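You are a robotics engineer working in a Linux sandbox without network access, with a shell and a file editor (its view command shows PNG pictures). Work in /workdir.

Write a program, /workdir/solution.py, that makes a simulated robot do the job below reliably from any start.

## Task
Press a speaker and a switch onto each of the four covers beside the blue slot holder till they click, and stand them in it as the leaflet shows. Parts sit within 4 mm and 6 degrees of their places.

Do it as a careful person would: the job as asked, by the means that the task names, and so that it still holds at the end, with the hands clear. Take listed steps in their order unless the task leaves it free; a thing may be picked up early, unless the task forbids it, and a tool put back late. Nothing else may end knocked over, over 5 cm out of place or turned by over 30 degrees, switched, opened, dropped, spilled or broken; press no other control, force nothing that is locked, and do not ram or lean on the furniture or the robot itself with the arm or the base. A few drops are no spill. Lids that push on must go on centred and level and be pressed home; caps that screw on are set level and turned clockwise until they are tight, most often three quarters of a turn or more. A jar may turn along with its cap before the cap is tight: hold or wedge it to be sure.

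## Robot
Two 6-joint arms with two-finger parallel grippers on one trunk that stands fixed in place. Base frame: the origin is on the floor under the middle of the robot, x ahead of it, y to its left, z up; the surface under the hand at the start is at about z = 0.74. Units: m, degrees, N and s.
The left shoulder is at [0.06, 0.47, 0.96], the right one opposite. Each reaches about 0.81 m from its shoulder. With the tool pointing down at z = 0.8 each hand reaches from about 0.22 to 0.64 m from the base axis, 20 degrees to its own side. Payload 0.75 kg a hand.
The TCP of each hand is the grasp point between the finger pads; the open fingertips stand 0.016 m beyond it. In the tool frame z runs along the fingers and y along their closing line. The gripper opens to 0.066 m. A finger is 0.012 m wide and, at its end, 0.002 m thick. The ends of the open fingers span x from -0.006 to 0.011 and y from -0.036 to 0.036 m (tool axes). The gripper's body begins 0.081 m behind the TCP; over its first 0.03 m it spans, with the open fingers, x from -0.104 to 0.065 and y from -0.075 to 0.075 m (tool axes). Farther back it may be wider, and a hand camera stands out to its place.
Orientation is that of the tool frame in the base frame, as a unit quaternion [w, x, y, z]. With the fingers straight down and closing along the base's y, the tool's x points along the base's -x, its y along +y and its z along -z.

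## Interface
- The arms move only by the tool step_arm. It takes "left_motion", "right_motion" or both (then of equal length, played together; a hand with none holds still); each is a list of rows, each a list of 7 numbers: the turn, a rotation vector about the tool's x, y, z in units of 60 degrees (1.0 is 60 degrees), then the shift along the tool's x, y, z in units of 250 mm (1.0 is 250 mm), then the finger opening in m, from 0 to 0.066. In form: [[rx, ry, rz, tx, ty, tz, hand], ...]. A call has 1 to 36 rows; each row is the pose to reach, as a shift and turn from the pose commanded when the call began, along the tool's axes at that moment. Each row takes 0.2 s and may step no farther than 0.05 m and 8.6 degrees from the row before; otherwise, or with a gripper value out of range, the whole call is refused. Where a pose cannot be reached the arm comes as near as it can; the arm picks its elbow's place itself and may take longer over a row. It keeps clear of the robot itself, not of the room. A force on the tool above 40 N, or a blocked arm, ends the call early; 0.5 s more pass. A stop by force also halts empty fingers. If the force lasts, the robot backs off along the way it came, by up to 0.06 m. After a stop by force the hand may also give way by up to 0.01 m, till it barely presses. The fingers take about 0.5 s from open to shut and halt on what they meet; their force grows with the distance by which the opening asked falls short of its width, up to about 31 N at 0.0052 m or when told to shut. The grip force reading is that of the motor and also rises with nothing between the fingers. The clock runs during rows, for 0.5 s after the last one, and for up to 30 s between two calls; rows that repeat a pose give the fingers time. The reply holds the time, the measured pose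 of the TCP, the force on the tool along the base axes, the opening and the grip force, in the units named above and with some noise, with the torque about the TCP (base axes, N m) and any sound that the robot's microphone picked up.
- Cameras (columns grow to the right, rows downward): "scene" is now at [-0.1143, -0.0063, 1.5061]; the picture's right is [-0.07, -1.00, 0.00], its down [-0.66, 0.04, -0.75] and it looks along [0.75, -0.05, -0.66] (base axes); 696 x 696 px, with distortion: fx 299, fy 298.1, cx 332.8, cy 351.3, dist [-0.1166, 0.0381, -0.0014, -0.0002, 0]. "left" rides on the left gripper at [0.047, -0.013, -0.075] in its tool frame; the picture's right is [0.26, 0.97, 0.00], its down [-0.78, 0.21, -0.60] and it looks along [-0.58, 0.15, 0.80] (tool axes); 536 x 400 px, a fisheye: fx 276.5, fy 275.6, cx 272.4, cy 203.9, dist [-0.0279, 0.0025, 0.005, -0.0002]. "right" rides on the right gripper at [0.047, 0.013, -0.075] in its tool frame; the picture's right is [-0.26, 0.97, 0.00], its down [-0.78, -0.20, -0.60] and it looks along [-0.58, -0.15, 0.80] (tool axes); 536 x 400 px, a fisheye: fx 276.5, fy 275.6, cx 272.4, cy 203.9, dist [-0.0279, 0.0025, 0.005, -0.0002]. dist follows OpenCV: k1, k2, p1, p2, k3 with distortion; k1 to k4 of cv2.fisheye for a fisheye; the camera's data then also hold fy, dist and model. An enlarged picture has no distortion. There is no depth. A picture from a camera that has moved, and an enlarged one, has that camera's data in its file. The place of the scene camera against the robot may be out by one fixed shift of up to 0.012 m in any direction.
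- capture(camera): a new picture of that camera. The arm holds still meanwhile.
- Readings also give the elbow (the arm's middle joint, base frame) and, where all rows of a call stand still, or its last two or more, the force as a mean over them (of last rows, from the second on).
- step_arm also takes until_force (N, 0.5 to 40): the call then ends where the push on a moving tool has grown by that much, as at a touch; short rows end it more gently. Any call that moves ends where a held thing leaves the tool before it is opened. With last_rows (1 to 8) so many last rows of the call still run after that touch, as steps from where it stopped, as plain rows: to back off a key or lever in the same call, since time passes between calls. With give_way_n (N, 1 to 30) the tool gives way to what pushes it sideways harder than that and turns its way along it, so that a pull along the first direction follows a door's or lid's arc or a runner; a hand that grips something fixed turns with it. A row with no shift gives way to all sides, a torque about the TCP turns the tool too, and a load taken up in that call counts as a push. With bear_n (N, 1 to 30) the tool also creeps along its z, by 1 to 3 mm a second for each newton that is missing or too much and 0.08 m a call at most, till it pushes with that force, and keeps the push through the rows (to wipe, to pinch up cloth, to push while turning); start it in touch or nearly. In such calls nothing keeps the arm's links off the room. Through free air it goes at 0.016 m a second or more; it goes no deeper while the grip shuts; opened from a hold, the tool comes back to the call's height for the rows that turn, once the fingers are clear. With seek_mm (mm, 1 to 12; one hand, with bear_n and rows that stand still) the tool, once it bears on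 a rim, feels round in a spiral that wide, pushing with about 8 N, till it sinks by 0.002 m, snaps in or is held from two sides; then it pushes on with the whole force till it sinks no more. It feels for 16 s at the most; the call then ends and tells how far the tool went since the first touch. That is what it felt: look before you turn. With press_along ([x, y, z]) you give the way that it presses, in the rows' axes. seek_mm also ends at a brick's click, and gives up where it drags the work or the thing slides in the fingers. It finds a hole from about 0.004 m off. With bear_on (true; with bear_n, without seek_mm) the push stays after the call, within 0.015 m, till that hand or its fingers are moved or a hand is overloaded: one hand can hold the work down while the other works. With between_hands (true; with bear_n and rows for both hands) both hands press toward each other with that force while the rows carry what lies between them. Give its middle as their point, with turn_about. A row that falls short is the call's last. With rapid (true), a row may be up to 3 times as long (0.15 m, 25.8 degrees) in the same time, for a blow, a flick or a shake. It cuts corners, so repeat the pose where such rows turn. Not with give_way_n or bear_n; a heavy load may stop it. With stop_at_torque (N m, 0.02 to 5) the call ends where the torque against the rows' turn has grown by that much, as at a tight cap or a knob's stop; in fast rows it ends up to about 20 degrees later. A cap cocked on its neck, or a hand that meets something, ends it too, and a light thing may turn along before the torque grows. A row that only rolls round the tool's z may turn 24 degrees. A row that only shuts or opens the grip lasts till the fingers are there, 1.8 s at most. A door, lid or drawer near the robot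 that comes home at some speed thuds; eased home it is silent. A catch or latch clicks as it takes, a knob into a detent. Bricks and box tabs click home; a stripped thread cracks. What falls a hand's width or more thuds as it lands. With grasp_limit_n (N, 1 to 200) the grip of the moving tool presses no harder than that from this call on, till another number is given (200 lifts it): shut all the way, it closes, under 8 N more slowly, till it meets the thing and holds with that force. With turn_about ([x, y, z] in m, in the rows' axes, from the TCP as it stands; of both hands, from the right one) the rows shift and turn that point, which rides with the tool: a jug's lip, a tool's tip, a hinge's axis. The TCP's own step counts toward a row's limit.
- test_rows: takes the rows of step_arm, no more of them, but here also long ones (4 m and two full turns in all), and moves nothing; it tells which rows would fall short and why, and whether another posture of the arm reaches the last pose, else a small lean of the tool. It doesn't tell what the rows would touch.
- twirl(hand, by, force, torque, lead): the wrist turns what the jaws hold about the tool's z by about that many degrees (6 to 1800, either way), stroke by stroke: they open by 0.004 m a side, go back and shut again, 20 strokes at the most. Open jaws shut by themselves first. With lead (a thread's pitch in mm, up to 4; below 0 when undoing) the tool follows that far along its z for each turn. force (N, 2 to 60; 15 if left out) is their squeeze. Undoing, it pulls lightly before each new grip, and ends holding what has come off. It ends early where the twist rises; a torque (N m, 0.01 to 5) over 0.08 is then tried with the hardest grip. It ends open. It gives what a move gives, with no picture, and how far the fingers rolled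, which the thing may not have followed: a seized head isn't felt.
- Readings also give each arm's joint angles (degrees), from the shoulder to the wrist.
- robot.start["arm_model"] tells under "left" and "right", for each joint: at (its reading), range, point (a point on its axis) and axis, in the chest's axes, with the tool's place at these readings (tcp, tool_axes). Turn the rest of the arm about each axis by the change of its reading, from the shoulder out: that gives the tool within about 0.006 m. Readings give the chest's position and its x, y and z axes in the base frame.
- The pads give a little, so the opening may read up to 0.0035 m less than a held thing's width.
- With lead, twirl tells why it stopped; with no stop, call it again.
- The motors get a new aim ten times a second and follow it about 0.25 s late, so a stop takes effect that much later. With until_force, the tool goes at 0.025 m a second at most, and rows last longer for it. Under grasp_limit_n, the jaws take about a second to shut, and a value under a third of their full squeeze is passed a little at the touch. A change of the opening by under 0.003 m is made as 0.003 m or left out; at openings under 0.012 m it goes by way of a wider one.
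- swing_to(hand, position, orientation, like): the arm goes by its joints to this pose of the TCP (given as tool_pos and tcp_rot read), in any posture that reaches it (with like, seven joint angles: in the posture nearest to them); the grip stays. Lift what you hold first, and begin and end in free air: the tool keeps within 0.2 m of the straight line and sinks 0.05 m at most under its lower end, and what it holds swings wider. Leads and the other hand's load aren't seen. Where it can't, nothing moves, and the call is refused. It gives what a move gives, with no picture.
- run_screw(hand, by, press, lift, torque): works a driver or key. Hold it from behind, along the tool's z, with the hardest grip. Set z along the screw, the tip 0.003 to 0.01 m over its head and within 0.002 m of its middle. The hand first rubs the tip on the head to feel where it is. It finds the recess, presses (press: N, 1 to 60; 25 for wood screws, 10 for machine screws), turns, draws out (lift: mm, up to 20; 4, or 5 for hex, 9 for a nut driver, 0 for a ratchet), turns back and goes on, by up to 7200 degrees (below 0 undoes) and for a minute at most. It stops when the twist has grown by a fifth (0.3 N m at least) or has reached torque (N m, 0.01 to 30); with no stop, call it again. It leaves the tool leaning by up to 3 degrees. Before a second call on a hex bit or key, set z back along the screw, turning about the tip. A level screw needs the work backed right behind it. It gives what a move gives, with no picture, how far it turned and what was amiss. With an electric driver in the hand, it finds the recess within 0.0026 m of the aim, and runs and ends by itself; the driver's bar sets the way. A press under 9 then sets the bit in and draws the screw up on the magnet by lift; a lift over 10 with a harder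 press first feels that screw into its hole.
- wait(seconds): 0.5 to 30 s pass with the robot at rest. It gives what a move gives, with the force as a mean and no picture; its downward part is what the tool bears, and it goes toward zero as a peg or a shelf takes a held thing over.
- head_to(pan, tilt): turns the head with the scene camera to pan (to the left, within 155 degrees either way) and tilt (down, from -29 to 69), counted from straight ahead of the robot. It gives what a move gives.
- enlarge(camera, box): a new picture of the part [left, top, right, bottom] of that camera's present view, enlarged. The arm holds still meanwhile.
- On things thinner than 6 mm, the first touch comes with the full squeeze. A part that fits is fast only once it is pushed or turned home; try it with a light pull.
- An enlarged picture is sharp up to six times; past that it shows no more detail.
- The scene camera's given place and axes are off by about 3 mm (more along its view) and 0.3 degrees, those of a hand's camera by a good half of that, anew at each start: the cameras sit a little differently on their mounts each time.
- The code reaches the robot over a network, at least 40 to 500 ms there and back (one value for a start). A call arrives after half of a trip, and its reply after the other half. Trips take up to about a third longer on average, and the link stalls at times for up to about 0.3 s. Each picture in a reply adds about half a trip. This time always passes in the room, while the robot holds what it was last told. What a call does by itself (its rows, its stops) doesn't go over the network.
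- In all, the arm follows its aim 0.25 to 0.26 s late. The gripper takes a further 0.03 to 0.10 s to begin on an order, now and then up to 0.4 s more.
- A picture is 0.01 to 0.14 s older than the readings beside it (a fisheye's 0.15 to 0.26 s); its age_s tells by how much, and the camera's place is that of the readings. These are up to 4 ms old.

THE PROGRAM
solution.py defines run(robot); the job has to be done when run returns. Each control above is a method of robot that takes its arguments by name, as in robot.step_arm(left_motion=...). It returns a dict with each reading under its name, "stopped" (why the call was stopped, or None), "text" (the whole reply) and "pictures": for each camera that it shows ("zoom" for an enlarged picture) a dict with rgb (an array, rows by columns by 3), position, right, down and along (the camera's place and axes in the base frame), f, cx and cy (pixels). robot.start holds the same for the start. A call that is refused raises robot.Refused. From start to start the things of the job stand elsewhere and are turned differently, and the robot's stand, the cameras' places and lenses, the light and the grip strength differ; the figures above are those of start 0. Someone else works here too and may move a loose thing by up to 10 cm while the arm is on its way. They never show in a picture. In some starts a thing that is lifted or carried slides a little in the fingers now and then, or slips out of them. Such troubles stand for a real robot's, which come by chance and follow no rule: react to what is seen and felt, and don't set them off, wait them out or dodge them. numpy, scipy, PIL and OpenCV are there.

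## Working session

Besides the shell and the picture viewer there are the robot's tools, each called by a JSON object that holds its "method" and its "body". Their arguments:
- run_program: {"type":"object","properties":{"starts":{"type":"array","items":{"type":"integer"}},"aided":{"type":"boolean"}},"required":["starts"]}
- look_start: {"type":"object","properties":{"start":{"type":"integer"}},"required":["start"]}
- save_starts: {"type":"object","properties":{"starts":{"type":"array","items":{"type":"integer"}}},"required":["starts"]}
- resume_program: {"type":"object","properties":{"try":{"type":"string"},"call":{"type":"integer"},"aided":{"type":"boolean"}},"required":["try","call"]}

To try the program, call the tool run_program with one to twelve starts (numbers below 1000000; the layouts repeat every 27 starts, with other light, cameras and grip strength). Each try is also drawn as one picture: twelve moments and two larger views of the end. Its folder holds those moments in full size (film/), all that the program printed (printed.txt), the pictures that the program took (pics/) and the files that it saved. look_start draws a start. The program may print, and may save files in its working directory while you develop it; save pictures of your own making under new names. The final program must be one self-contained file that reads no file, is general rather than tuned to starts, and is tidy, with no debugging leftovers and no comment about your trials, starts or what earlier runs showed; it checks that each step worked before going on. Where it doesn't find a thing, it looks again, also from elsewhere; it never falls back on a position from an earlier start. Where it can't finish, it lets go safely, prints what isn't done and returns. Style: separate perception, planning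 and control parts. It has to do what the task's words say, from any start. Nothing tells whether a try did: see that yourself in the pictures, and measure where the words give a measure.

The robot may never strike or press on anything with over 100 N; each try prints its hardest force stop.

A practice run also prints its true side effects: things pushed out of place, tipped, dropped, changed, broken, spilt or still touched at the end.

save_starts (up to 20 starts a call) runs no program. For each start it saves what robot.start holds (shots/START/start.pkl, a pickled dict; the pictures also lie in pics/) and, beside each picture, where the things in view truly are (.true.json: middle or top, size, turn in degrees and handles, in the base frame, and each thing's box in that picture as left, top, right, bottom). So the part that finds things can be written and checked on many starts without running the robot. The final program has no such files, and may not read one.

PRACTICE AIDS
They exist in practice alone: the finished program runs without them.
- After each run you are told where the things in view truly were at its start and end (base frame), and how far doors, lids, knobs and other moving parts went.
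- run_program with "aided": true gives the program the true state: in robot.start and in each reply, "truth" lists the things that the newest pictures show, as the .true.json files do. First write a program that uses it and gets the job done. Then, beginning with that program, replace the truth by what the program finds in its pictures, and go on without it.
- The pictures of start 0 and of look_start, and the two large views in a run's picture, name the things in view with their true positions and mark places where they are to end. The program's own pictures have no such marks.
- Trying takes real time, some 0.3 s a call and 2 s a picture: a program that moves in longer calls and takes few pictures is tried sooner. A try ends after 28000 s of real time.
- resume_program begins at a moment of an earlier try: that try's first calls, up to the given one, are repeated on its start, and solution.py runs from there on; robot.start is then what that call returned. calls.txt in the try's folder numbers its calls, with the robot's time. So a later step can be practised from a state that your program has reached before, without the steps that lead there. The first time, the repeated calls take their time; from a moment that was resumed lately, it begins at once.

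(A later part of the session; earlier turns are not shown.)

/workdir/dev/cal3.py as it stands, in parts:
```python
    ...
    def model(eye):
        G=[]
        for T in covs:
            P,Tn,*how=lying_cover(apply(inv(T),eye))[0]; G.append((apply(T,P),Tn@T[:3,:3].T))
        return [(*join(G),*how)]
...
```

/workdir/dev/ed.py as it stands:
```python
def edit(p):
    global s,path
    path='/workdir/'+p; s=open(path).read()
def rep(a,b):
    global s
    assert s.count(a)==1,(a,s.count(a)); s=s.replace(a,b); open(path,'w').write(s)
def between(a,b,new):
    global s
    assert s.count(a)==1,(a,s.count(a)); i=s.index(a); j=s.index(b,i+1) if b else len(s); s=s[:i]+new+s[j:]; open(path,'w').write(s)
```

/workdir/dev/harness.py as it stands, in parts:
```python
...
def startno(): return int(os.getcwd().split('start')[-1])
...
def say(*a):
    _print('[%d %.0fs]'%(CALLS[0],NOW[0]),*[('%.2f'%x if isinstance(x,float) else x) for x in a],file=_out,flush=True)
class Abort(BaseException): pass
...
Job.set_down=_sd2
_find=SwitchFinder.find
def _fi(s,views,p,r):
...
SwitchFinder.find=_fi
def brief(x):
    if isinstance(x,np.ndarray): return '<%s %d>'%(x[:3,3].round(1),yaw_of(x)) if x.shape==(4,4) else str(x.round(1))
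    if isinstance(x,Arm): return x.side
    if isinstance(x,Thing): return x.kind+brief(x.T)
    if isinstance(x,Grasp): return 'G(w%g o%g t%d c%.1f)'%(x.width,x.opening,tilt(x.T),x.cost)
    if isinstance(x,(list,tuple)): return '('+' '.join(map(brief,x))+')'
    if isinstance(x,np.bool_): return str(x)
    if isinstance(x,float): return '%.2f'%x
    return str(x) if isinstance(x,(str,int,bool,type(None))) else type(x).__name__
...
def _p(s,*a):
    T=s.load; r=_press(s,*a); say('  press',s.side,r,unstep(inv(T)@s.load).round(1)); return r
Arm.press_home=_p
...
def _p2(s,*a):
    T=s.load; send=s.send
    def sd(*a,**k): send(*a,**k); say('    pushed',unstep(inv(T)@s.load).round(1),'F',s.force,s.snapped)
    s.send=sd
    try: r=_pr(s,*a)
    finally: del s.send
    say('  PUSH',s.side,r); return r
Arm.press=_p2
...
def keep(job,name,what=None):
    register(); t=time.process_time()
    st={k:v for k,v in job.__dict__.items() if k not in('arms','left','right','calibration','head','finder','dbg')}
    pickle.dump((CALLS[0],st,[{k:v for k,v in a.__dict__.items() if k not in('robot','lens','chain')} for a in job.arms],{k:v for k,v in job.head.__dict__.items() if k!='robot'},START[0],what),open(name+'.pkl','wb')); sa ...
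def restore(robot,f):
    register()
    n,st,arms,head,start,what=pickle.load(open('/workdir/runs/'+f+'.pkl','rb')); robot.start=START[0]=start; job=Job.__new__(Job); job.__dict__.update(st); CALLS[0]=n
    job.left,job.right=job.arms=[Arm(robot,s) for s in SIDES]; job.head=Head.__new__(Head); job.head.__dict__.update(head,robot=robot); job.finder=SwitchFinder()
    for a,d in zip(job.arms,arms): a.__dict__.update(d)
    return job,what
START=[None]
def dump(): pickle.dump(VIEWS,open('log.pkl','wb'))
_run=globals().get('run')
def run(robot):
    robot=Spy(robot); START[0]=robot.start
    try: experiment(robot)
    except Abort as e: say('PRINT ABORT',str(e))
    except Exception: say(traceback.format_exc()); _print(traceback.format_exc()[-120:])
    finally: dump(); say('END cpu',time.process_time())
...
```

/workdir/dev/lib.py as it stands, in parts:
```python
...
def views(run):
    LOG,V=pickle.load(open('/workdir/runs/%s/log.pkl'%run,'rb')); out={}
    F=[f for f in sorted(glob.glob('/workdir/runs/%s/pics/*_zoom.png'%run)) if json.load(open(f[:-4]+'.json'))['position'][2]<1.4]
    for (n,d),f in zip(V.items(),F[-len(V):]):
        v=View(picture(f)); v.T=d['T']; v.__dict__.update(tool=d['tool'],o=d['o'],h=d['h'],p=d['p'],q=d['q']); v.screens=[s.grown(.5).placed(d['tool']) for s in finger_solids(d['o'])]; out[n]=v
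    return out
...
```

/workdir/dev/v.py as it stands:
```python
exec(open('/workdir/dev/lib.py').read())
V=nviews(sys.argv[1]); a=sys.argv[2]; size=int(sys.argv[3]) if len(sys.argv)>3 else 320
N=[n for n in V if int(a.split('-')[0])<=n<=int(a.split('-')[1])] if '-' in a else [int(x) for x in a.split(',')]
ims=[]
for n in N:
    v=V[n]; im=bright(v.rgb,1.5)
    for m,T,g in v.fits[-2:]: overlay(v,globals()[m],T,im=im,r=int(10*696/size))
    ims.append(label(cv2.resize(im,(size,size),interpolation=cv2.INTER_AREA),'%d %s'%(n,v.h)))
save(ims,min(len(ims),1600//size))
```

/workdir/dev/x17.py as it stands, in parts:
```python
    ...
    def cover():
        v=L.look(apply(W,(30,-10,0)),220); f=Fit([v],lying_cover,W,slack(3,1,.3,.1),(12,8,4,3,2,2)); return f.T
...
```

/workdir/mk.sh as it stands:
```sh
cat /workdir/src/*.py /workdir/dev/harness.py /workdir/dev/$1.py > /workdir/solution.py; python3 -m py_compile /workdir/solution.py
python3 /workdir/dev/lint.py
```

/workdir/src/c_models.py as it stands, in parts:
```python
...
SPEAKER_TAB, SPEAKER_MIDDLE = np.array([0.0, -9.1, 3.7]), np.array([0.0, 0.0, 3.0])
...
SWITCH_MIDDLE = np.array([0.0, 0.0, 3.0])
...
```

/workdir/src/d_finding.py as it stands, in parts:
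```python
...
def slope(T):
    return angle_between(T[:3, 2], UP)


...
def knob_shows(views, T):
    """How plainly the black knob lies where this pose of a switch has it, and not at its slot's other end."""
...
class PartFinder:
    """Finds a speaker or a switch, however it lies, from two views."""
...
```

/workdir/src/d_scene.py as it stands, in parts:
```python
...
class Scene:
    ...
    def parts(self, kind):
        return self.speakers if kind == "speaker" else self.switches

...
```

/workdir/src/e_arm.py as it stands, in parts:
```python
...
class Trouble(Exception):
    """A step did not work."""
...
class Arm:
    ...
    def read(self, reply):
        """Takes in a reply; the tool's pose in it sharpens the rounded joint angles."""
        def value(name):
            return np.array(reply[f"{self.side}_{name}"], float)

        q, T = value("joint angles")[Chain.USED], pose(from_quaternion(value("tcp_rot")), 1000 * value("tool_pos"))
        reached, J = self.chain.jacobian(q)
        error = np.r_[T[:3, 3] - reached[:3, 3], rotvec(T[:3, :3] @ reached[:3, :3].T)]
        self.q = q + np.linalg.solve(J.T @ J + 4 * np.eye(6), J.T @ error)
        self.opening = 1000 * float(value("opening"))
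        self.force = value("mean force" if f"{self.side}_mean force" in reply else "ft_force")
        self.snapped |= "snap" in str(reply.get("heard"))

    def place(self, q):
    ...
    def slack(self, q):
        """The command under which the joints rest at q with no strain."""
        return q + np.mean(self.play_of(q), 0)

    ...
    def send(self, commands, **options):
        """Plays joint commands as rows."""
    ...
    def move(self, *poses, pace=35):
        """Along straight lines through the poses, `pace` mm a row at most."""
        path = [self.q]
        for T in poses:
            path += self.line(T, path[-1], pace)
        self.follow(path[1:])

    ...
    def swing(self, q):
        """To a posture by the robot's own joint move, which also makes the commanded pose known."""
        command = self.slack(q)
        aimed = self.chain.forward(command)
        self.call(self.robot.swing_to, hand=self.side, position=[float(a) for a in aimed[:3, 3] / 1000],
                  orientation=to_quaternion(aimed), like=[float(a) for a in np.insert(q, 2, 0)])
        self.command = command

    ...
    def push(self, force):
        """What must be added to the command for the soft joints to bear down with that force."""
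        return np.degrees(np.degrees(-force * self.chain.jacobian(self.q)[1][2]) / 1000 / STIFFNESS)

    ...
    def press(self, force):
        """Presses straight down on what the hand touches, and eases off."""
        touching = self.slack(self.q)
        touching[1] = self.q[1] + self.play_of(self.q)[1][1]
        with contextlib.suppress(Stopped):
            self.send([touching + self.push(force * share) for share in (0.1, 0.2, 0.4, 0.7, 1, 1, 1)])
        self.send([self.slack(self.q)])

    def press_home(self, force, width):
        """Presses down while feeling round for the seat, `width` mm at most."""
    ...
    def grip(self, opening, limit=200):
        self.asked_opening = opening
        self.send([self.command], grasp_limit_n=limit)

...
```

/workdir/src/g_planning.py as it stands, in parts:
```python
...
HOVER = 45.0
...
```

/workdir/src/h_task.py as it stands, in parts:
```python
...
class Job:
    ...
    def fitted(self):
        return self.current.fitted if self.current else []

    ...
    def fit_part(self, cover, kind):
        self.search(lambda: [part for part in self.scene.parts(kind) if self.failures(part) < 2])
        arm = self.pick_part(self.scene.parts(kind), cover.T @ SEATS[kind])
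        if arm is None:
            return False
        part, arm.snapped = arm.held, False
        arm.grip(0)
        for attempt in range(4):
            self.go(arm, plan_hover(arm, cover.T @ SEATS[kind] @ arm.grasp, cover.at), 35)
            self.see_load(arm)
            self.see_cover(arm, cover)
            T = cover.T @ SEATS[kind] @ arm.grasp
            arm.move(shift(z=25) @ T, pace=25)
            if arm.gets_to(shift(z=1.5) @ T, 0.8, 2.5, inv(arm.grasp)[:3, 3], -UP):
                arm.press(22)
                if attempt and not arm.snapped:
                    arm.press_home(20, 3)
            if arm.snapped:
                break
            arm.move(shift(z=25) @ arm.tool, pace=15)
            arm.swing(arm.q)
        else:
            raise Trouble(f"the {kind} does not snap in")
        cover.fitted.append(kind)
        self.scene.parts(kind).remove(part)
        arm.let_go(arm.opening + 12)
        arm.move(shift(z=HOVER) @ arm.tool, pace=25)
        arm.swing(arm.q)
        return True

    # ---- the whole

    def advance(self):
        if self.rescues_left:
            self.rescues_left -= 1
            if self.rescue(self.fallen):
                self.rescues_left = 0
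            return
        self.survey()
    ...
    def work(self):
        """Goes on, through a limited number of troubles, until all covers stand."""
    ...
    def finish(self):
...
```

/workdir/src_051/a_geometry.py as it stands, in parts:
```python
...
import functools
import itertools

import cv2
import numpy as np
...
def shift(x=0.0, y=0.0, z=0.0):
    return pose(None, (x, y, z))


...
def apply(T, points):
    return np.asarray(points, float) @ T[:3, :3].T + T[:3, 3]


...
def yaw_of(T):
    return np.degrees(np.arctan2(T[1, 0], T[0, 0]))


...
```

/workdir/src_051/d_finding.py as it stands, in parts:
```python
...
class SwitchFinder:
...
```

```bash
cd /workdir; awk '{n=substr($1,2)+0; if(n>=432&&n<=490) print}' runs/051_start36/log.txt | grep -E "TRUE|SOUND|SURVEY|PRINT|LIES|fit " | cut -c1-400 | head -40; grep -h -A1 "pushed" runs/049*/log.txt runs/051*/log.txt | grep pushed | awk '{print}' | sed 's/.*pushed //' | paste - - | sed 's/  */ /g' | head -70
```

```text
[432 822s] SURVEY 1 ['speaker', 'switch'] (cover<[ 405.  -266.4  740. ] -90> cover<[ 623.  -146.5  740. ] -88> cover<[354.6 -84.2 740. ] 78> cover<[716.8  60.8 740. ] -89>) (board<[390.8  54.5 740. ] -97>) speakers [349. -40. 742.] [306. -37. 762.] [313.  22. 740.] switches [367. -41. 760.] [377.  76. 751.] [355. 126. 745.]
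[435 831s]      TRUE bare safe cover [354. -84. 749.] 79.00 0 [0.74, 0.759]
[435 831s]    fit 435 lying_cover 0.79 98 off [-0.4 -1.1 -0.4 -0.  -0.1  0.1]
[444 846s]      TRUE bare safe cover [354. -85. 795.] 78.00 0 [0.785, 0.805]
[444 846s]    fit 444 raised 0.72 117 off [-0.2  0.3  0.5 -0.3  0.1  0.1]
[445 853s] SOUND thud, thud
[447 857s]      TRUE bare safe cover [547.  60. 873.] -90.00 78 [0.797, 0.948]
[447 857s]    fit 447 raised 0.76 123 off [-0.   0.  -0.2 -0.2 -0.1  0. ]
[456 871s]      TRUE bare safe cover [581.  60. 821.] -90.00 75 [0.746, 0.896]
[456 871s]    fit 456 raised 0.85 187 off [-0.3 -1.1 -2.1 -3.7 -0.2  0.1]
[459 876s]      TRUE green safe speaker [587.  24. 878.] -90.00 75 [0.866, 0.889]
[459 876s]      TRUE silver power switch [580.  15. 813.] -90.00 76 [0.798, 0.828]
[459 876s]      TRUE bare safe cover [581.  60. 821.] -90.00 75 [0.746, 0.896]
[459 876s]    fit 459 seated_parts 0.58 114 off [-0.1 -0.9  0.6 -1.6 -0.4  0.1]
[461 876s] SURVEY 2 [] (cover<[ 405.  -266.4  740. ] -90> cover<[ 623.  -146.5  740. ] -88> cover<[670.   59.2 740. ] -90>) (board<[390.8  54.5 740. ] -97>) speakers [313.  23. 740.] switches [377.  76. 751.] [355. 126. 745.]
[464 883s]      TRUE bare safe cover [ 405. -265.  749.] -90.00 0 [0.74, 0.759]
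[464 883s]    fit 464 lying_cover 0.92 131 off [-1.7  2.1  0.3  0.1 -0.1  0. ]
[469 890s]      TRUE bare safe cover [ 408. -264.  795.] -90.00 0 [0.785, 0.805]
[469 890s]    fit 469 raised 0.92 121 off [-0.7  0.3 -0.3  0.1  0.  -0.2]
[475 901s]      TRUE bare safe cover [354. -84. 749.] 80.00 0 [0.74, 0.759]
[475 901s]    fit 475 lying_cover 1.00 146 off [-0.2 -0.1 -0.7 -0.1  0.1 -0.3]
[477 905s]      TRUE green safe speaker [311.  22. 743.] 0.00 0 [0.74, 0.746]
[477 905s]    fit 477 speaker 0.39 73 off [ 0.5 -1.2 -3.8 -0.1  0.1  2.1]
[479 908s]      TRUE green safe speaker [311.  22. 743.] 0.00 0 [0.74, 0.746]
[479 908s]    fit 479 speaker 0.33 56 off [-0.5  0.   0.9 -0.2  0.1  7. ]
[479 908s] PRINT Trying again: a speaker is not where it was.
[487 919s]   LIES silver power switch [351. 125. 747.] 173.00 66
[487 919s]   LIES silver power switch [373.  75. 757.] -98.00 0
[487 919s]   LIES green safe speaker [311.  22. 743.] 0.00 0
[487 919s]   LIES green safe speaker [ 80. 179.  49.] -177.00 0
[489 919s] SURVEY 2 [] (cover<[ 623.  -146.5  740. ] -88> cover<[353.9 -84.9 740. ] 79> cover<[670.   59.2 740. ] -90>) (board<[390.8  54.6 740. ] -97>) speakers [313.  22. 740.] switches [377.  76. 751.] [355. 126. 745.]
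[-1. 0.1 -4.3 -0.3 0.2 0.2] F [-0.52 2.62 17.35] True	[-0.9 -0.2 -4.3 -0.3 0.3 0.2] F [ 0.4 -1. 0.8] True
[ 1.2 -0.9 -4.7 0.2 -0.9 0.6] F [-1.34 1.04 18.04] True	[ 1. -0.1 -3. 0.2 -0.9 0.7] F [-3.8 -6.4 -0.3] True
[ 1. -1.1 -4. 0.3 -1.3 0.7] F [ 5.12 -5.43 21.46] True	[ 1.3 -0.9 -4. 0.3 -1.3 0.7] F [ 2.1 -4.6 1.3] True
[-0.2 2.9 -5.9 1.1 0.9 0.7] F [-0.61 3.87 16.71] True	[-0.6 3.1 -5. 1.1 1. 0.8] F [-0.4 -1.9 -0.1] True
[ 0.4 0.1 -3. 0. -0. -0. ] F [ 3.48 -5.46 19.63] True	[ 0.4 0.4 -2.8 0.1 -0.1 -0.1] F [-2.3 3.4 -1.2] True
[-0.2 0.1 -2.5 -0.4 0.3 0.4] F [ 5.92 12.42 19.46] True	[-0.4 0.3 -1.7 -0.4 0.4 0.4] F [-4.2 -5.7 -1.1] True
[-0.3 0. -2.8 -0.6 -0.3 0.4] F [ 0.8 2.04 20.61] True	[ 0.4 0.3 -1.1 -0.6 -0.5 0.3] F [-3.7 5.1 -1.2] True
[ 0.3 0.3 -2.4 0.6 -0.3 0.5] F [ 4.12 10.65 20.28] False	[ 0.8 0.3 -1.8 0.7 -0.4 0.5] F [ 0.9 1.6 -0.2] False
[ 0.3 -0.4 -3. 0.7 -0.4 0.8] F [ 1.68 6.79 18.08] True	[ 0.1 -0.2 -2.5 0.8 -0.4 0.8] F [3.2 2.9 4.1] True
[-0.8 -0.2 -2.5 0. 0.2 -0. ] F [ 2.01 -4.07 19.2 ] True	[-0.4 -0.1 -2.3 -0. 0.1 -0.1] F [-1.6 6.7 -1.8] True
[-0.2 -0.3 -2.6 -0.1 -0.1 -0. ] F [ 6.45 9.41 22.22] True	[-0.4 -0.1 -1.6 0. 0. -0.1] F [-5. -6.5 -1. ] True
[ 0.1 -0.6 -2.3 -0.4 -0.2 -0.5] F [ 0.92 -4.33 20.59] True	[ 0. -0.4 -2.2 -0.5 -0.2 -0.5] F [-2. 3.6 -0.4] True
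[ 0.1 0.1 -2.3 0. -0.2 -0.1] F [ 6.79 9.78 22.44] True	[-0.4 0.3 -2. 0.1 -0.1 -0.1] F [-3.5 -6.4 0. ] True
[ 0.3 0.3 -1.6 0.2 0.1 0.2] F [ 3.3 -5.92 20.76] True	[ 0.2 0.4 -1.4 0.2 0.1 0.1] F [-0.4 0. -1. ] True
[ 0.3 -0.2 -1.5 0. -0. 0. ] F [ 1.85 -2.42 20.94] True	[ 0.5 0. -0.7 0.1 -0.2 0. ] F [-5.1 7.9 -0.1] True
[ 0.7 -0.1 -1.9 -0.5 -0.3 -0.5] F [-0.15 -3.17 21.94] True	[ 0.7 0.1 -1.7 -0.6 -0.4 -0.5] F [-1.9 3.4 0.3] True
[-1.4 0.7 -3.5 0.2 0.3 -0. ] F [ 2.82 3.15 19.12] True	[-1.6 0.6 -2.3 0.3 0.4 -0. ] F [-5.5 -7.8 -0.4] True
[ 0.6 -0.6 -2.8 -0.2 -0.1 -0. ] F [ 2.84 -5.89 22.58] True	[ 0.7 -0.7 -2.6 -0.2 -0.2 -0.1] F [-2.2 4.5 -1.3] True
[ 0.7 0.3 -2.1 -0.1 0. -0. ] F [ 4.19 -7.19 21.89] False	[ 1.2 1.7 -3.5 0.1 -0.3 0. ] F [-3.6 6.8 -1.5] False
[ 0.5 -0.1 -2.6 -0.1 0. -0. ] F [ 4.02 -7.01 19.99] True	[-0.2 -0.4 -0.9 -0.1 0. -0. ] F [-5.2 7.6 -1. ] True
[ 0. 0. -3.4 -0.1 0. -0.1] F [ 2.12 -4.91 19.22] True	[-0.7 -0.3 -2.1 -0.2 -0. -0.3] F [-3.9 5.8 -1.2] True
[-0.1 0. -2. 0.7 -0.4 -0.7] F [ 5.8 2.68 19.8 ] False	[-0. 0.6 -2.2 0.9 -0.5 -0.7] F [-3.8 -5.3 -0.5] False
[-0.2 0.4 -3.2 0.9 -0.5 -0.8] F [ 2.89 -0.8 18.84] True	[-0.2 0.9 -3.1 1.1 -0.4 -0.8] F [-4.6 -7.5 -0.3] True
[ 0.6 -0.2 -2.5 -0.1 -0. -0.1] F [ 2.91 -6.76 20.75] True	[ 0.5 0. -2.4 -0.1 -0. -0.1] F [-0.2 0.8 0.6] True
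[-0. -0.2 -2.3 -0.1 0.1 -0.1] F [ 5.99 -9.69 20.4 ] True	[-0.1 -0.1 -1. 0. 0. -0.1] F [-5. 5.8 -1.4] True
[ 0.1 0.1 -3.2 -0.1 -0.2 -0. ] F [ 1.47 -2.51 19.01] True	[ 0.1 0.2 -2.9 -0.1 -0.2 -0. ] F [-3. 4.5 -1.8] True
[ 0.3 -0.4 -0.6 0.4 -0.4 -0.3] F [ 2.13 0.49 20.95] False	[ 0.2 0.5 -0.9 0.4 -0.5 -0.3] F [ 2.1 2.9 -2. ] False
[-0.7 0.1 -3.1 0.5 -0.2 -0.3] F [ 6.99 7.16 21.55] True	[ 0.9 -0.6 -1.3 0.4 -0.4 -0.3] F [ 3. 3.5 -0.5] True
[ 0.3 -0.1 -2.1 -0.5 -0.4 -0.4] F [-0.65 -1.29 20.36] True	[-0.2 -0.3 -1.1 -0.4 -0.4 -0.4] F [-2.1 3.6 0.5] True
[ 0.4 -0.1 -3. -0. -0. 0. ] F [ 2.96 -7.6 19.69] True	[ 0.1 0.1 -2.9 0. 0. -0.1] F [-1.7 1.9 -0.1] True
[ 0.7 -0.5 -2.5 -0.4 -0.4 -0.4] F [-1.82 1.5 18.5 ] True	[ 0.5 -0.2 -1.6 -0.3 -0.5 -0.5] F [-0.4 2.9 0.1] True
[-0.8 1. -4.1 0.5 0.1 -0.5] F [ 4.38 4.15 17.44] True	[-0.7 0.9 -3.8 0.6 0.1 -0.5] F [-3. -4.4 -0.7] True
[ 0.2 -0.2 -1.7 -0.4 -0.3 -0.5] F [-0.69 -3.37 22.23] True	[-0. -0.1 -1.6 -0.4 -0.3 -0.5] F [-1.8 4.9 1. ] True
[-0.9 0.9 -3.1 0.8 0. -0.6] F [ 1.41 -0.37 17.11] True	[-0.5 0.8 -2.4 0.8 0.1 -0.7] F [-3.6 -5.8 -1.2] True
[-0. -0.3 -2. -0.1 0.1 0. ] F [ 4.3 -8.11 22.61] True	[-0.2 0.1 -1.8 0. 0.1 0. ] F [-0.7 0.3 -0.8] True
[-0.9 0.8 -2.2 0.4 0.2 -0.4] F [ 2.34 1.13 16.65] False	[-1. 0.7 -2.9 0.5 0.2 -0.5] F [ 2. 3.6 -1. ] True
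[ 0.7 0.6 -3.6 0.5 0.1 0.3] F [ 1.04 0.84 21.8 ] True	[ 0.5 0.6 -3.7 0.6 0.1 0.3] F [-2.3 6.1 -1. ] True
[-2. 1.2 -4.5 0.6 0.4 -0.4] F [ 3.8 3.16 16.91] True	[-2. 0.9 -4.2 0.5 0.4 -0.5] F [ 0.2 -1.1 1.3] True
[ 0.3 -0.1 -1.3 0.2 0.2 0.2] F [ 0.98 1.3 21.43] False	[ 0. -0.1 -1.5 0.3 0.2 0.2] F [-1.9 4.5 1.8] False
[ 0.5 -0.1 -2.3 0.5 0.3 0.5] F [ 3.52 -3.22 21.49] True	[ 0.1 0. -2.5 0.5 0.4 0.5] F [-2.2 4.3 0.4] True
[-0.7 0.4 -2.4 0.2 0.2 0.1] F [ 3.33 4.71 17.47] True	[-1. 0.2 -2. 0.1 0.3 0.1] F [-2.2 -3.3 -1. ] True
[ 0.3 -0.2 -2.5 0.1 -0. 0.1] F [ 1.34 0.48 21.09] True	[-0.6 -0.7 -1.6 0.2 0.1 0.1] F [-2.5 9.5 -0.9] True
[ 0.9 0.3 -1.2 0.3 -0.2 -0.3] F [ 1.9 1.49 19.85] False	[-0.8 0.7 -4.7 0.4 0.2 -0.2] F [-2.3 -3.7 -0.2] True
[-1.5 1.2 -3. 0.4 0.3 -0.3] F [ 3.86 6. 15.55] True	[-1.6 0.9 -3. 0.3 0.4 -0.3] F [-0.5 -2.1 0.5] True
[-0.3 2. -1.3 2.3 -0.9 -2.8] F [ 8.7 4.44 21.08] False	[-0.9 2. -1. 2.4 -0.8 -2.9] F [-1.3 -3.4 0. ] False
[-0.1 2.4 -2.7 2.2 -0.8 -2.3] F [ 9.76 5.23 19.68] False	[-0.6 2. -2.4 2. -0.6 -2.1] F [0. 0.8 0. ] False
[ 0.9 -0.1 -3.6 -0. -0.1 -0. ] F [ 3.34 -4.12 24.21] True	[-0.2 -0.6 -1.7 -0.2 -0. -0.1] F [-2.7 7.3 -1.2] True
[ 0.3 -0.4 -2.2 0. -0.1 0.1] F [-0.08 0.5 19.4 ] True	[-1. -0.6 1. 0. -0.1 -0. ] F [-2.9 6.2 -0.7] True
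[ 0.1 -0.8 -1.4 0. 0. -0.1] F [ 0.02 1.4 21.33] True	[-0.1 -0.8 0.1 -0.1 -0.1 -0. ] F [-2.4 6.7 -2.7] True
[ 0.1 -0.8 -3.6 -0.4 0.1 0.3] F [ 2.72 6.46 18.9 ] True	[ 0.9 -1.1 -1.1 -0.4 0.1 0.3] F [ 0.8 2.2 -0.7] True
[ 0.2 -0.8 -1.7 -0.4 -0.1 -0.2] F [ 1.27 -3.61 22.76] True	[ 0.1 -0.5 -1.6 -0.5 -0.2 -0.3] F [ 0.3 -0.4 0.8] True
[ 0.3 -0.7 -0.8 -0.2 -0. -0. ] F [ 4.07 7.97 23.04] False	[-0.8 0.2 -3.8 0. 0.2 0.1] F [-2. -1.5 -0.5] True
[ 0.2 -0.4 -2.4 0.1 -0. 0.1] F [ 3.48 -5.1 24.13] True	[-0.1 0.1 -2.3 0.2 -0. 0.1] F [-2.4 3.8 -0.2] True
[ 0.7 -0.2 -2. 0.1 -0.3 0. ] F [-0.4 0.98 19.23] True	[ 0.6 -0. -1.9 0.1 -0.3 -0.1] F [-1.9 3.8 -0.2] True
[-0.7 -0.7 -4.9 -0.7 0.2 0.5] F [ 3.87 7.98 19.21] True	[-0.5 -0.4 -4.9 -0.7 0.2 0.6] F [-0.6 -0.7 -0.5] True
[ 0.4 -0.2 -1.8 0.1 -0.1 0. ] F [ 2.48 -5.21 18.73] True	[ 0.3 -0.1 -1.7 0.2 0. -0.2] F [-0.4 -4.3 0.5] True
[ 0.1 -0.7 -0.9 -0.5 0.1 0.4] F [ 2.07 5.13 23.33] False	[-0.5 -0.2 -1.6 -0.4 0.1 0.4] F [1.1 1.7 0. ] False
[-0.1 -0.7 -1.4 -0.4 0.2 0.3] F [-1.03 0.14 20.03] True	[-0. -0.4 -1.4 -0.5 0.2 0.3] F [4.6 8. 0.7] True
[ 0.3 -0.1 -2. 0.1 -0. 0.1] F [ 4.56 -10.01 21.78] True	[ 0.2 0.1 -1.9 -0.1 0.1 0. ] F [ 3.8 -8.3 2.7] True
[-0.2 -0.1 -2.4 -0.2 0.2 0.3] F [ 1.23 3.17 17.65] True	[ 0. 0.1 -2.4 -0.3 0.2 0.4] F [1.9 2.9 1. ] True
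[ 0.5 0.6 -1.9 0.7 0.3 0.7] F [ 4.55 -6.44 22.75] True	[ 0.4 0.8 -1.8 0.7 0.4 0.5] F [ 3.3 -10.4 2.2] True
[ 0.4 0.1 -1.8 0.3 0.2 0.5] F [ 3.26 -1.33 20.08] True	[ 0.1 0.3 -1.7 0.2 0.2 0.5] F [0.3 1. 2. ] True
[ 0.9 -0.1 -3.5 -0. -0.2 -0. ] F [ 4.29 -7.83 21.91] True	[ 1. 0. -3.3 -0. -0.2 -0. ] F [ 0.5 -1.1 -0.5] True
[-0.1 -0.2 -2.2 -1. 0.8 0.7] F [ 1.91 6.96 19.2 ] True	[ 2.2 -2.3 3.3 -1.2 0.4 0.7] F [-6.2 -7.1 0.7] True
[ 0.2 0.1 -1.7 0.2 0.1 0.1] F [ 0.37 -0.22 22.61] True	[-0.3 -0.1 -0.8 0.2 0.1 -0. ] F [-2.4 3.8 -0.8] True
[ 0.2 1.3 -2.2 2.7 1.9 2.3] F [12.73 -9.06 20.15] True	[ 0.2 1.4 -2.5 2.8 1.9 2.2] F [-1.8 3.2 -0.5] True
[ 0.9 0. -3.4 -0. -0.2 -0.1] F [ 3.49 -7.63 20.33] True	[ 0.7 0. -3.6 -0. -0.2 -0.1] F [-1.3 1.2 0.9] True
[-0.4 -0.3 -4.2 -0.6 0.2 0.5] F [ 4.25 9.03 19.94] True	[ 0.5 -1.1 -1.9 -0.6 0.2 0.4] F [-4.7 -7.1 -0.2] True
[ 0.2 0. -2.3 0.2 0.1 0.3] F [ 2.99 -2.4 22.03] True	[ 0.2 0. -2.5 0.3 0.1 0.4] F [ 2.9 -5.5 0.6] True
[-0.5 -0.1 -5.4 -0.9 0.3 0.7] F [ 1.18 5.83 18.65] True	[-0.4 -0.6 -3.9 -0.9 0.4 0.7] F [-4.2 -4.8 -1.8] True
```

```bash
cd /workdir; head -30 src/a_geometry.py; python3 - <<'E'
exec(open('/workdir/dev/ed.py').read())
edit('src/e_arm.py')
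rep('''        self.snapped |= "snap" in str(reply.get("heard"))
''','''        for sound in re.findall("snap|pop", str(reply.get("heard"))):
            self.snapped = sound == "snap"
''')
rep('''        self.send([self.slack(self.q)])

    def press_home''','''        self.send([self.slack(self.q) + self.push(force * share) for share in (0.6, 0.3, 0.1)])

    def press_home''')
edit('src/a_geometry.py')
rep('import itertools\n','import itertools\nimport re\n')
edit('src/h_task.py')
between('''            if arm.snapped:
                break''','    # ---- the whole','''            if arm.snapped:
                arm.grip(arm.opening + 12)
                if arm.snapped:
                    break
                arm.grip(0)
            arm.move(shift(z=25) @ arm.tool, pace=15)
            arm.swing(arm.q)
        else:
            raise Trouble(f"the {kind} does not snap in")
        arm.held = None
        cover.fitted.append(kind)
        self.scene.parts(kind).remove(part)
        arm.move(shift(z=HOVER) @ arm.tool, pace=25)
        if not arm.snapped:
            cover.fitted.remove(kind)
            raise Trouble(f"the {kind} has come off again")
        arm.swing(arm.q)
        return True

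''')
edit('dev/harness.py')
between('_find=SwitchFinder.find','def brief(x):','''_find=PartFinder.find
def _fi(s,views,p,r):
    f=_find(s,views,p,r); say('   find',s.model.__name__,views[0].call,views[1].call,float(f.share),f.hits,apply(f.T,SWITCH_MIDDLE)-p,'z',f.T[:3,2],'yaw %d tilt %d'%(yaw_of(f.T),slope(f.T)),'knob',float(knob_shows(views,f.T)))
    for v in views: VIEWS[v.call]['fits'].append((s.model.__name__,f.T,f.T))
    return f
PartFinder.find=_fi
''')
rep("say('  press',s.side,r,","say('  press',s.side,s.snapped,")
rep("say('  PUSH',s.side,r)","say('  PUSH',s.side,s.snapped)")
rep("'head','finder','dbg')","'head','finder','finders','dbg')")
rep("job.finder=SwitchFinder()","job.finders={'speaker':PartFinder(speaker,SPEAKER_MIDDLE),'switch':PartFinder(switch,SWITCH_MIDDLE)}")
rep("job=Job.__new__(Job); job.__dict__.update(st); CALLS[0]=n","job=Job.__new__(Job); job.__dict__.update(st); CALLS[0]=n; modernise(job)")
rep("START=[None]\n","""START=[None]
def modernise(job):
    if 'fitted' not in job.__dict__: return
    f=job.__dict__.pop('fitted')
    for t in job.scene.things+[job.current,job.fallen]:
        if t is None or hasattr(t,'glimpse'): continue
        t.glimpse=t.kind=='glint'; t.kind='switch' if t.glimpse else t.kind; t.fitted=list(f) if t is job.current else []
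""")
E
sh mk.sh x21; for s in 27 29 30 36; do echo == $s; grep -E "XXX|PRINT|LIES.*(speaker|switch).* ([1-7][0-9]|1[0-9][0-9])$|advance" runs/051_start$s/log.txt | cut -c1-120 | sed 's/  */ /g; s/silver power //; s/green safe //; s/Trying again//' | grep -v provoked | awk '!s[substr($0,index($0,"]"))]++' | head -42 | tr '\n' ';'; done
```

```text
"""Fits a speaker and a switch to each of four covers and stands the covers in the slot holder."""
import contextlib
import functools
import itertools

import cv2
import numpy as np
from numpy.lib.stride_tricks import sliding_window_view
from scipy.ndimage import gaussian_filter1d, map_coordinates
from scipy.sparse import csr_matrix
from scipy.spatial.transform import Rotation

# ======================================================================================
# Geometry. Lengths are in mm and angles in degrees; a pose is a 4 x 4 matrix.
# ======================================================================================

TABLE = 740.0
SIDES = ("left", "right")


def rot(vector):
    return cv2.Rodrigues(np.radians(np.asarray(vector, float)))[0]


def rotvec(R):
    R = R[:3, :3]
    w = np.array([R[2, 1] - R[1, 2], R[0, 2] - R[2, 0], R[1, 0] - R[0, 1]]) / 2
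    s, c = np.linalg.norm(w), (np.trace(R) - 1) / 2
    if c < -0.99:
        return np.degrees(cv2.Rodrigues(np.ascontiguousarray(R))[0].ravel())
no attribute part size 1070
no attribute self LEVEL 1122
no attribute self CLUTTER 1220
no attribute scene LEVEL 1231
no attribute part shape 1071
no attribute self LEVEL 1218
== 27
[39 53s] kept k39 advance;[66 97s] XXX DROP speaker fr 0.67 13 18 <[373.3 7.4 799.1] 130> tilt 0;[75 108s] kept k75 advance;[111 172s] XXX DROP switch fr 0.59 4 5 <[354.4 63.4 795.6] -89> tilt 0;[120 183s] kept k120 advance;[164 269s] kept k164 advance;[191 317s] kept k191 advance;[223 366s] XXX DROP speaker fr 0.58 4 6 <[306.5 -7.8 783.7] 89> tilt 1;[232 376s] LIES speaker [ 946. -1001. 3.] 152.00 180;[232 376s] kept k232 advance;[270 444s] XXX DROP switch fr 0.98 6 5 <[296.5 109.8 788.8] 16> tilt 91;[279 456s] kept k279 advance;[323 534s] kept k323 advance;[350 581s] kept k350 advance;[358 594s] kept k358 advance;[385 635s] XXX DROP speaker fr 0.47 3 5 <[394.7 173.9 788. ] -90> tilt 0;[394 646s] kept k394 advance;[432 714s] XXX DROP switch fr 0.94 19 19 <[344.1 0.8 788.7] 89> tilt 0;[441 725s] kept k441 advance;[489 812s] kept k489 advance;[516 858s] kept k516 advance;[524 873s] kept k524 advance;[550 914s] PRINT : no part can be picked.;[558 926s] kept k558 advance;[570 941s] kept k570 advance;[582 957s] kept k582 advance;[594 973s] kept k594 advance;[606 989s] kept k606 advance;[618 1005s] kept k618 advance;[630 1021s] kept k630 advance;[634 1026s] PRINT ABORT troubles;== 29
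[39 68s] kept k39 advance;[73 134s] XXX DROP speaker fr 0.95 7 6 <[298.7 -8.3 783.4] 90> tilt 0;[82 148s] kept k82 advance;[122 236s] XXX DROP switch fr 0.55 3 5 <[297.7 55. 780.3] 29> tilt 90;[131 251s] kept k131 advance;[166 339s] kept k166 advance;[181 371s] PRINT : left arm: stopped in row 10 (left hand): the held thing left the tool; the commanded pose;[189 384s] kept k189 advance;[199 403s] kept k199 advance;[232 476s] kept k232 advance;[252 518s] PRINT : the right hand is held up short of [308. -64. 760.].;[269 551s] LIES speaker [ 94. 20. 144.] 143.00 166;[269 551s] kept k269 advance;[296 603s] XXX DROP speaker fr 0.60 11 18 <[384.7 39. 798.9] 152> tilt 0;[305 617s] kept k305 advance;[343 700s] XXX DROP switch fr 0.58 10 18 <[348.4 45. 810.3] 79> tilt 56;[352 714s] LIES switch [317. 51. 745.] -19.00 113;[352 714s] kept k352 advance;[403 836s] kept k403 advance;[432 896s] kept k432 advance;[459 948s] XXX DROP speaker fr 0.86 10 11 <[364.9 -6.1 798.7] 91> tilt 0;[468 962s] LIES speaker [383. -1. 748.] 103.00 20;[468 962s] LIES speaker [ 94. 20. 144.] 143.00 167;[468 962s] kept k468 advance;[472 969s] PRINT : a speaker is not where it was.;[480 982s] kept k480 advance;[492 1002s] kept k492 advance;[520 1054s] kept k520 advance;[548 1107s] kept k548 advance;[574 1154s] kept k574 advance;[600 1201s] kept k600 advance;[618 1236s] PRINT ABORT troubles;== 30
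[37 51s] kept k37 advance;[62 86s] XXX DROP speaker fr 0.69 4 5 <[410.6 163.8 796.1] -95> tilt 1;[71 98s] kept k71 advance;[82 113s] PRINT : left arm: stopped in row 4 (left hand): the held thing left the tool; the commanded pose i;[90 123s] LIES speaker [416. 175. 753.] 74.00 142;[90 123s] LIES speaker [407. 144. 747.] -82.00 27;[90 123s] kept k90 advance;[146 232s] XXX DROP switch fr 1.00 20 19 <[379.7 13.3 790.2] -80> tilt 0;[155 243s] LIES speaker [416. 175. 753.] 74.00 143;[155 243s] LIES switch [382. 17. 749.] -79.00 17;[155 243s] kept k155 advance;[188 307s] kept k188 advance;[217 353s] kept k217 advance;[248 402s] XXX DROP speaker fr 0.95 11 11 <[311.2 38.6 800.1] 179> tilt 0;[257 414s] kept k257 advance;[313 510s] XXX DROP switch fr 0.94 15 15 <[303.3 23.2 788.6] 179> tilt 0;[322 521s] LIES switch [169. -45. 46.] -134.00 112;[322 521s] kept k322 advance;[369 613s] kept k369 advance;[396 656s] kept k396 advance;[404 670s] kept k404 advance;[426 710s] PRINT : a speaker is not where it was.;[434 720s] kept k434 advance;[448 740s] kept k448 advance;[474 780s] kept k474 advance;[500 821s] kept k500 advance;[526 861s] kept k526 advance;[552 901s] kept k552 advance;[578 941s] kept k578 advance;[604 981s] kept k604 advance;[622 1011s] PRINT ABORT troubles;== 36
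[39 60s] kept k39 advance;[71 118s] XXX DROP speaker fr 0.55 3 5 <[310.1 -40.4 786.1] 79> tilt 1;[80 130s] LIES switch [352. 125. 747.] 172.00 67;[80 130s] LIES speaker [381. -54. 748.] 109.00 16;[80 130s] kept k80 advance;[138 252s] XXX DROP switch fr 0.83 17 20 <[356.5 -35.6 800.2] 80> tilt 1;[147 265s] LIES switch [346. -15. 748.] -98.00 123;[147 265s] kept k147 advance;[210 391s] kept k210 advance;[227 422s] kept k227 advance;[272 502s] kept k272 advance;[303 558s] XXX DROP speaker fr 0.74 15 20 <[343.9 -28.2 801.6] 106> tilt 0;[312 570s] LIES switch [351. 125. 747.] 172.00 67;[312 570s] LIES switch [347. -15. 747.] -98.00 153;[312 570s] LIES speaker [353. -28. 750.] 142.00 28;[312 570s] kept k312 advance;[362 683s] XXX DROP switch fr 0.73 4 5 <[349.5 -16.2 795.2] -98> tilt 166;[371 696s] LIES switch [351. 126. 747.] 172.00 67;[371 696s] kept k371 advance;[428 817s] kept k428 advance;[459 876s] kept k459 advance;[479 908s] PRINT : a speaker is not where it was.;[487 919s] LIES switch [351. 125. 747.] 173.00 66;[487 919s] kept k487 advance;[515 966s] kept k515 advance;[542 1012s] XXX DROP speaker fr 0.90 5 5 <[315.1 21.3 784.7] 0> tilt 1;[551 1025s] kept k551 advance;[598 1105s] PRINT : the left hand cannot come near [ 651. -133. 746.].;[606 1121s] kept k606 advance;[631 1175s] XXX DROP switch fr 0.57 5 8 <[336.5 85.2 795.1] -135> tilt 0;[640 1188s] LIES switch [304. 87. 747.] -95.00 17;[640 1188s] kept k640 advance;[669 1252s] kept k669 advance;[702 1313s] kept k702 advance;[710 1329s] kept k710 advance;[746 1392s] PRINT : no part can be picked.;[754 1402s] kept k754 advance;[778 1440s] kept k778 advance;[802 1477s] kept k802 advance;[826 1515s] kept k826 advance;[842 1542s] PRINT ABORT troubles;
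```

```bash
cd /workdir; cat > dev/x42.py <<'E'
LIMIT.update(troubles=5,time=700,set_downs=6)
import glob as _glob, re as _re
def experiment(robot):
    t=robot.start['time']
    found=[(abs(float(m[1])-t),d,m[0]) for d in sorted(_glob.glob('/workdir/runs/%s_start%d'%(os.environ.get('X','05[1-9]'),startno())))[:1] for m in _re.findall(r'\[(\d+) (\d+)s\] kept k\d+ advance',open(d+'/log.txt').read())]
    _,d,n=min(found); job,what=restore(robot,d.split('/')[-1]+'/k'+n); say('RESUMED',d,n)
    goal=job.standing+1; adv=Job.advance
    def advance(s):
        if s.standing>=goal: raise Abort('stood')
        adv(s)
    Job.advance=advance
    job.work(); job.finish()
E
sh mk.sh x42 | grep -v "no attr"
```

```text
(no output)
```

{"method": "resume_program", "body": {"try": "runs/051_start36", "call": 80, "aided": true}}

```text
start 36: the program ran to its end; ended at 443 s after 162 calls; force stops 0; side effects: none; picture: runs/052_start36/film.png
truly, at the start (base frame, m): bare safe cover middle [0.411, -0.111, 0.749], turned -89.0 degrees; bare safe cover middle [0.405, -0.265, 0.749], turned -90.0 degrees; bare safe cover middle [0.623, -0.145, 0.749], turned -88.0 degrees; bare safe cover middle [0.601, -0.343, 0.749], turned 81.0 degrees; green safe speaker middle [0.419, 0.105, 0.756], turned -98.0 degrees; silver power switch middle [0.352, 0.125, 0.747], turned 172.0 degrees; green safe speaker middle [0.414, 0.069, 0.756], turned -98.0 degrees; silver power switch middle [0.373, 0.075, 0.757], turned -98.0 degrees; green safe speaker middle [0.409, 0.034, 0.756], turned -98.0 degrees; silver power switch middle [0.304, 0.029, 0.743], turned -98.0 degrees; green safe speaker middle [0.404, -0.002, 0.756], turned -98.0 degrees; silver power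 switch middle [0.363, 0.004, 0.757], turned -98.0 degrees; white parts board middle [0.39, 0.055, 0.747], turned -98.0 degrees; grey tray middle [0.415, 0.255, 0.751], turned -90.0 degrees; green test cell middle [0.66, 0.29, 0.765], turned -90.0 degrees; green circuit board middle [0.535, -0.517, 0.752], turned -90.0 degrees
truly, at the end (base frame, m): bare safe cover middle [0.626, 0.062, 0.821], turned -90.0 degrees; bare safe cover middle [0.405, -0.265, 0.749], turned -90.0 degrees; bare safe cover middle [0.623, -0.145, 0.749], turned -88.0 degrees; bare safe cover middle [0.601, -0.343, 0.749], turned 81.0 degrees; green safe speaker middle [0.419, 0.105, 0.756], turned -98.0 degrees; silver power switch middle [0.352, 0.125, 0.747], turned 172.0 degrees; green safe speaker middle [0.632, 0.026, 0.878], turned -90.0 degrees; silver power switch middle [0.373, 0.075, 0.757], turned -98.0 degrees; green safe speaker middle [0.462, -0.092, 0.743], turned -59.0 degrees; silver power switch middle [0.626, 0.017, 0.813], turned -90.0 degrees; green safe speaker middle [0.404, -0.002, 0.756], turned -98.0 degrees; silver power switch middle [0.363, 0.004, 0.757], turned -98.0 degrees; yellow cloth middle [0.452, 0.487, 0.756], its own corners [[0.421, 0.569, 0.741], [0.372, 0.481, 0.76], [0.416, 0.383, 0.741], [0.537, 0.493, 0.741]], 30% lying open; green circuit board middle [0.535, -0.517, 0.752], turned -90.0 degrees; grey tray middle [0.415, 0.255, 0.751], turned -90.0 degrees; black loupe middle [0.615, 0.44, 0.755], turned -90.0 degrees
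```

{"method": "resume_program", "body": {"try": "runs/051_start42", "call": 150, "aided": true}}

```text
start 42: the program ran to its end; ended at 536 s after 135 calls; force stops 0; side effects: none; picture: runs/053_start42/film.png
truly, at the start (base frame, m): bare safe cover middle [0.448, -0.046, 0.749], turned -90.0 degrees; bare safe cover middle [0.385, -0.21, 0.749], turned -93.0 degrees; bare safe cover middle [0.609, -0.04, 0.749], turned 4.0 degrees; bare safe cover middle [0.655, -0.23, 0.749], turned -3.0 degrees; green safe speaker middle [0.407, 0.182, 0.756], turned -92.0 degrees; silver power switch middle [0.298, 0.164, 0.743], turned 111.0 degrees; green safe speaker middle [0.406, 0.146, 0.756], turned -92.0 degrees; silver power switch middle [0.292, 0.233, 0.743], turned -172.0 degrees; green safe speaker middle [0.405, 0.11, 0.756], turned -92.0 degrees; silver power switch middle [0.327, -0.011, 0.743], turned -72.0 degrees; green safe speaker middle [0.403, 0.074, 0.756], turned -92.0 degrees; silver power switch middle [0.361, 0.076, 0.757], turned -92.0 degrees; white parts board middle [0.383, 0.129, 0.747], turned -92.0 degrees; grey tray middle [0.415, 0.305, 0.751], turned -90.0 degrees; green circuit board middle [0.535, -0.467, 0.752], turned -90.0 degrees
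truly, at the end (base frame, m): bare safe cover middle [0.626, 0.111, 0.821], turned -90.0 degrees; bare safe cover middle [0.385, -0.21, 0.749], turned -93.0 degrees; bare safe cover middle [0.609, -0.04, 0.749], turned 4.0 degrees; bare safe cover middle [0.655, -0.23, 0.749], turned -3.0 degrees; green safe speaker middle [0.407, 0.182, 0.756], turned -92.0 degrees; silver power switch middle [0.298, 0.164, 0.743], turned 111.0 degrees; green safe speaker middle [0.406, 0.146, 0.756], turned -92.0 degrees; silver power switch middle [0.292, 0.233, 0.743], turned -172.0 degrees; green safe speaker middle [0.632, 0.075, 0.878], turned -90.0 degrees; silver power switch middle [0.317, -0.105, 0.743], turned -65.0 degrees; green safe speaker middle [0.405, 0.073, 0.756], turned -107.0 degrees; silver power switch middle [0.626, 0.066, 0.813], turned -90.0 degrees; yellow cloth middle [0.452, 0.537, 0.756], its own corners [[0.421, 0.619, 0.741], [0.372, 0.531, 0.76], [0.416, 0.433, 0.741], [0.537, 0.543, 0.741]], 30% lying open; grey tray middle [0.415, 0.305, 0.751], turned -90.0 degrees; green circuit board middle [0.535, -0.467, 0.752], turned -90.0 degrees; red door shell middle [0.535, -0.634, 0.748], turned -90.0 degrees
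```

```bash
cd /workdir; grep -E "find |plan_pick|PRINT|PUSH|pushed|SET_DOWN|fit .* speaker|TRUE.*speaker|grip" runs/052_start36/log.txt | sed 's/  */ /g' | cut -c1-150 | head -60; python3 dev/v.py 052_start36 83-125 320
```

```text
[84 138s] TRUE green safe speaker [381. -54. 748.] 109.00 16 [0.741, 0.754]
[86 141s] TRUE green safe speaker [381. -54. 748.] 109.00 16 [0.741, 0.754]
[86 141s] find speaker 84 86 0.91 166 [-4.61 1.4 -0.15] z [-0.03 0.27 -0.96] yaw -122 tilt 164 knob -0.51
[86 141s] plan_picking -> None cpu 0.0
[90 155s] TRUE green safe speaker [381. -54. 748.] 109.00 16 [0.741, 0.754]
[90 155s] fit 90 speaker 0.75 68 off [-0.9 0. 0.9 -0.1 0. 0. ]
[92 159s] TRUE green safe speaker [381. -54. 748.] 109.00 16 [0.741, 0.754]
[92 159s] fit 92 speaker 0.79 60 off [ 0.5 -0. 0.2 -0. 0. -2.3]
[104 181s] TRUE green safe speaker [380. -56. 746.] 108.00 7 [0.742, 0.751]
[106 184s] TRUE green safe speaker [380. -56. 746.] 108.00 7 [0.742, 0.751]
[106 184s] find speaker 104 106 0.55 205 [-2.97 0.26 1.1 ] z [ 0. -0.16 0.99] yaw 107 tilt 9 knob -0.13
[106 184s] plan_picking -> (0.85 right G(w13.1 o19 t0 c0.0) set down) cpu 0.0
[110 195s] TRUE green safe speaker [380. -56. 746.] 108.00 7 [0.742, 0.751]
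[110 195s] fit 110 speaker 0.51 93 off [ 0.5 -0.6 -0.9 -0.2 0.2 0.8]
[112 197s] TRUE green safe speaker [380. -56. 746.] 108.00 7 [0.742, 0.751]
[112 197s] fit 112 speaker 0.48 82 off [ 0.3 0.1 -0.5 -0.6 -0.1 -0.6]
[114 201s] grip right (0, 15) -> 13.20 sag [0.6 0.4 0.2]
[116 203s] TRUE green safe speaker [383. -55. 792.] 108.00 7 [0.787, 0.796]
[116 203s] fit 116 speaker 0.55 75 off [ 0. 0.6 -0.2 -0.3 0.3 -0.5]
[116 203s] SET_DOWN right ()
[120 213s] grip right (22.2,) -> 22.20 sag [0.3 0.3 0.3]
[125 219s] plan_picking -> (0.65 left G(w13.1 o19 t0 c0.0) fit) cpu 0.0
[127 225s] TRUE green safe speaker [414. 69. 756.] -98.00 0 [0.753, 0.759]
[127 225s] fit 127 speaker 0.48 87 off [ 2.1 -0. 0.4 -0.4 -0. -6.2]
[129 228s] TRUE green safe speaker [414. 69. 756.] -98.00 0 [0.753, 0.759]
[129 228s] fit 129 speaker 0.53 93 off [ 0.6 0.1 -0.3 0.2 -0. -1.6]
[131 231s] grip left (0, 15) -> 13.20 sag [ 0.1 -0.1 0.2]
[133 234s] grip left (0,) -> 12.80 sag [ 0.1 -0.5 2.1]
[135 239s] TRUE green safe speaker [328. -41. 802.] 81.00 1 [0.799, 0.805]
[135 239s] fit 135 speaker 0.58 77 off [-0.2 0.7 -0.2 -0.8 0.4 0.7]
[140 247s] pushed [ 0.7 -0.4 -4.2 -0.9 -0.5 -0.7] F [-0.21 -4.49 21.68] True
[141 249s] pushed [ 0.2 0.2 -4.1 -1. -0.6 -0.7] F [-2.5 2.2 -0.8] True
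[141 249s] PUSH left True
[142 250s] grip left (24.8,) -> 24.80 sag [0.7 0.4 0.1]
[148 259s] find switch 146 148 0.70 353 [-2.83 -2.85 4.99] z [ 0. -0. 1.] yaw 81 tilt 0 knob 0.00
[152 271s] plan_picking -> (8.21 left G(w6 o20 t0 c0.0) set down) cpu 0.3
[156 280s] find switch 154 156 0.68 416 [ 1.53 -0.64 -3.6 ] z [-0.18 -0.98 -0. ] yaw -169 tilt 90 knob 1.52
[156 280s] plan_picking -> (1.63 left G(w26.5 o35 t99 c0.0) hand over) cpu 0.9
[162 296s] grip left (0, 15) -> 26.80 sag [ 0.2 -0.2 0.2]
[179 331s] grip right (0, 200) -> 6.00 sag [-0.2 -0. 0.1]
[180 332s] grip left (38,) -> 37.80 sag [ 0.3 -0.2 1.5]
[184 339s] grip right (0,) -> 6.00 sag [-0.1 -0. 0.5]
[193 358s] pushed [-1.2 -0.9 -3.7 -0.5 0.4 0.3] F [ 2.83 6.9 20.15] True
[194 359s] pushed [-1.2 -0.8 -3.5 -0.6 0.4 0.5] F [1.1 1.5 0.1] True
[194 359s] PUSH right True
[195 360s] grip right (18.0,) -> 17.80 sag [-0.1 0.1 0. ]
[207 381s] grip right (0, 200) -> 34.20 sag [0. 0.1 0.3]
[213 392s] grip right (54,) -> 54.20 sag [1.2 1.8 0.3]
[225 413s] grip left (0, 200) -> 34.00 sag [ 0.3 -1.2 1.6]
[237 435s] grip left (54,) -> 54.00 sag [-0. -0.1 0.2]
[242 442s] TRUE green safe speaker [632. 26. 878.] -90.00 75 [0.866, 0.889]
[242 442s] PRINT ABORT stood
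```

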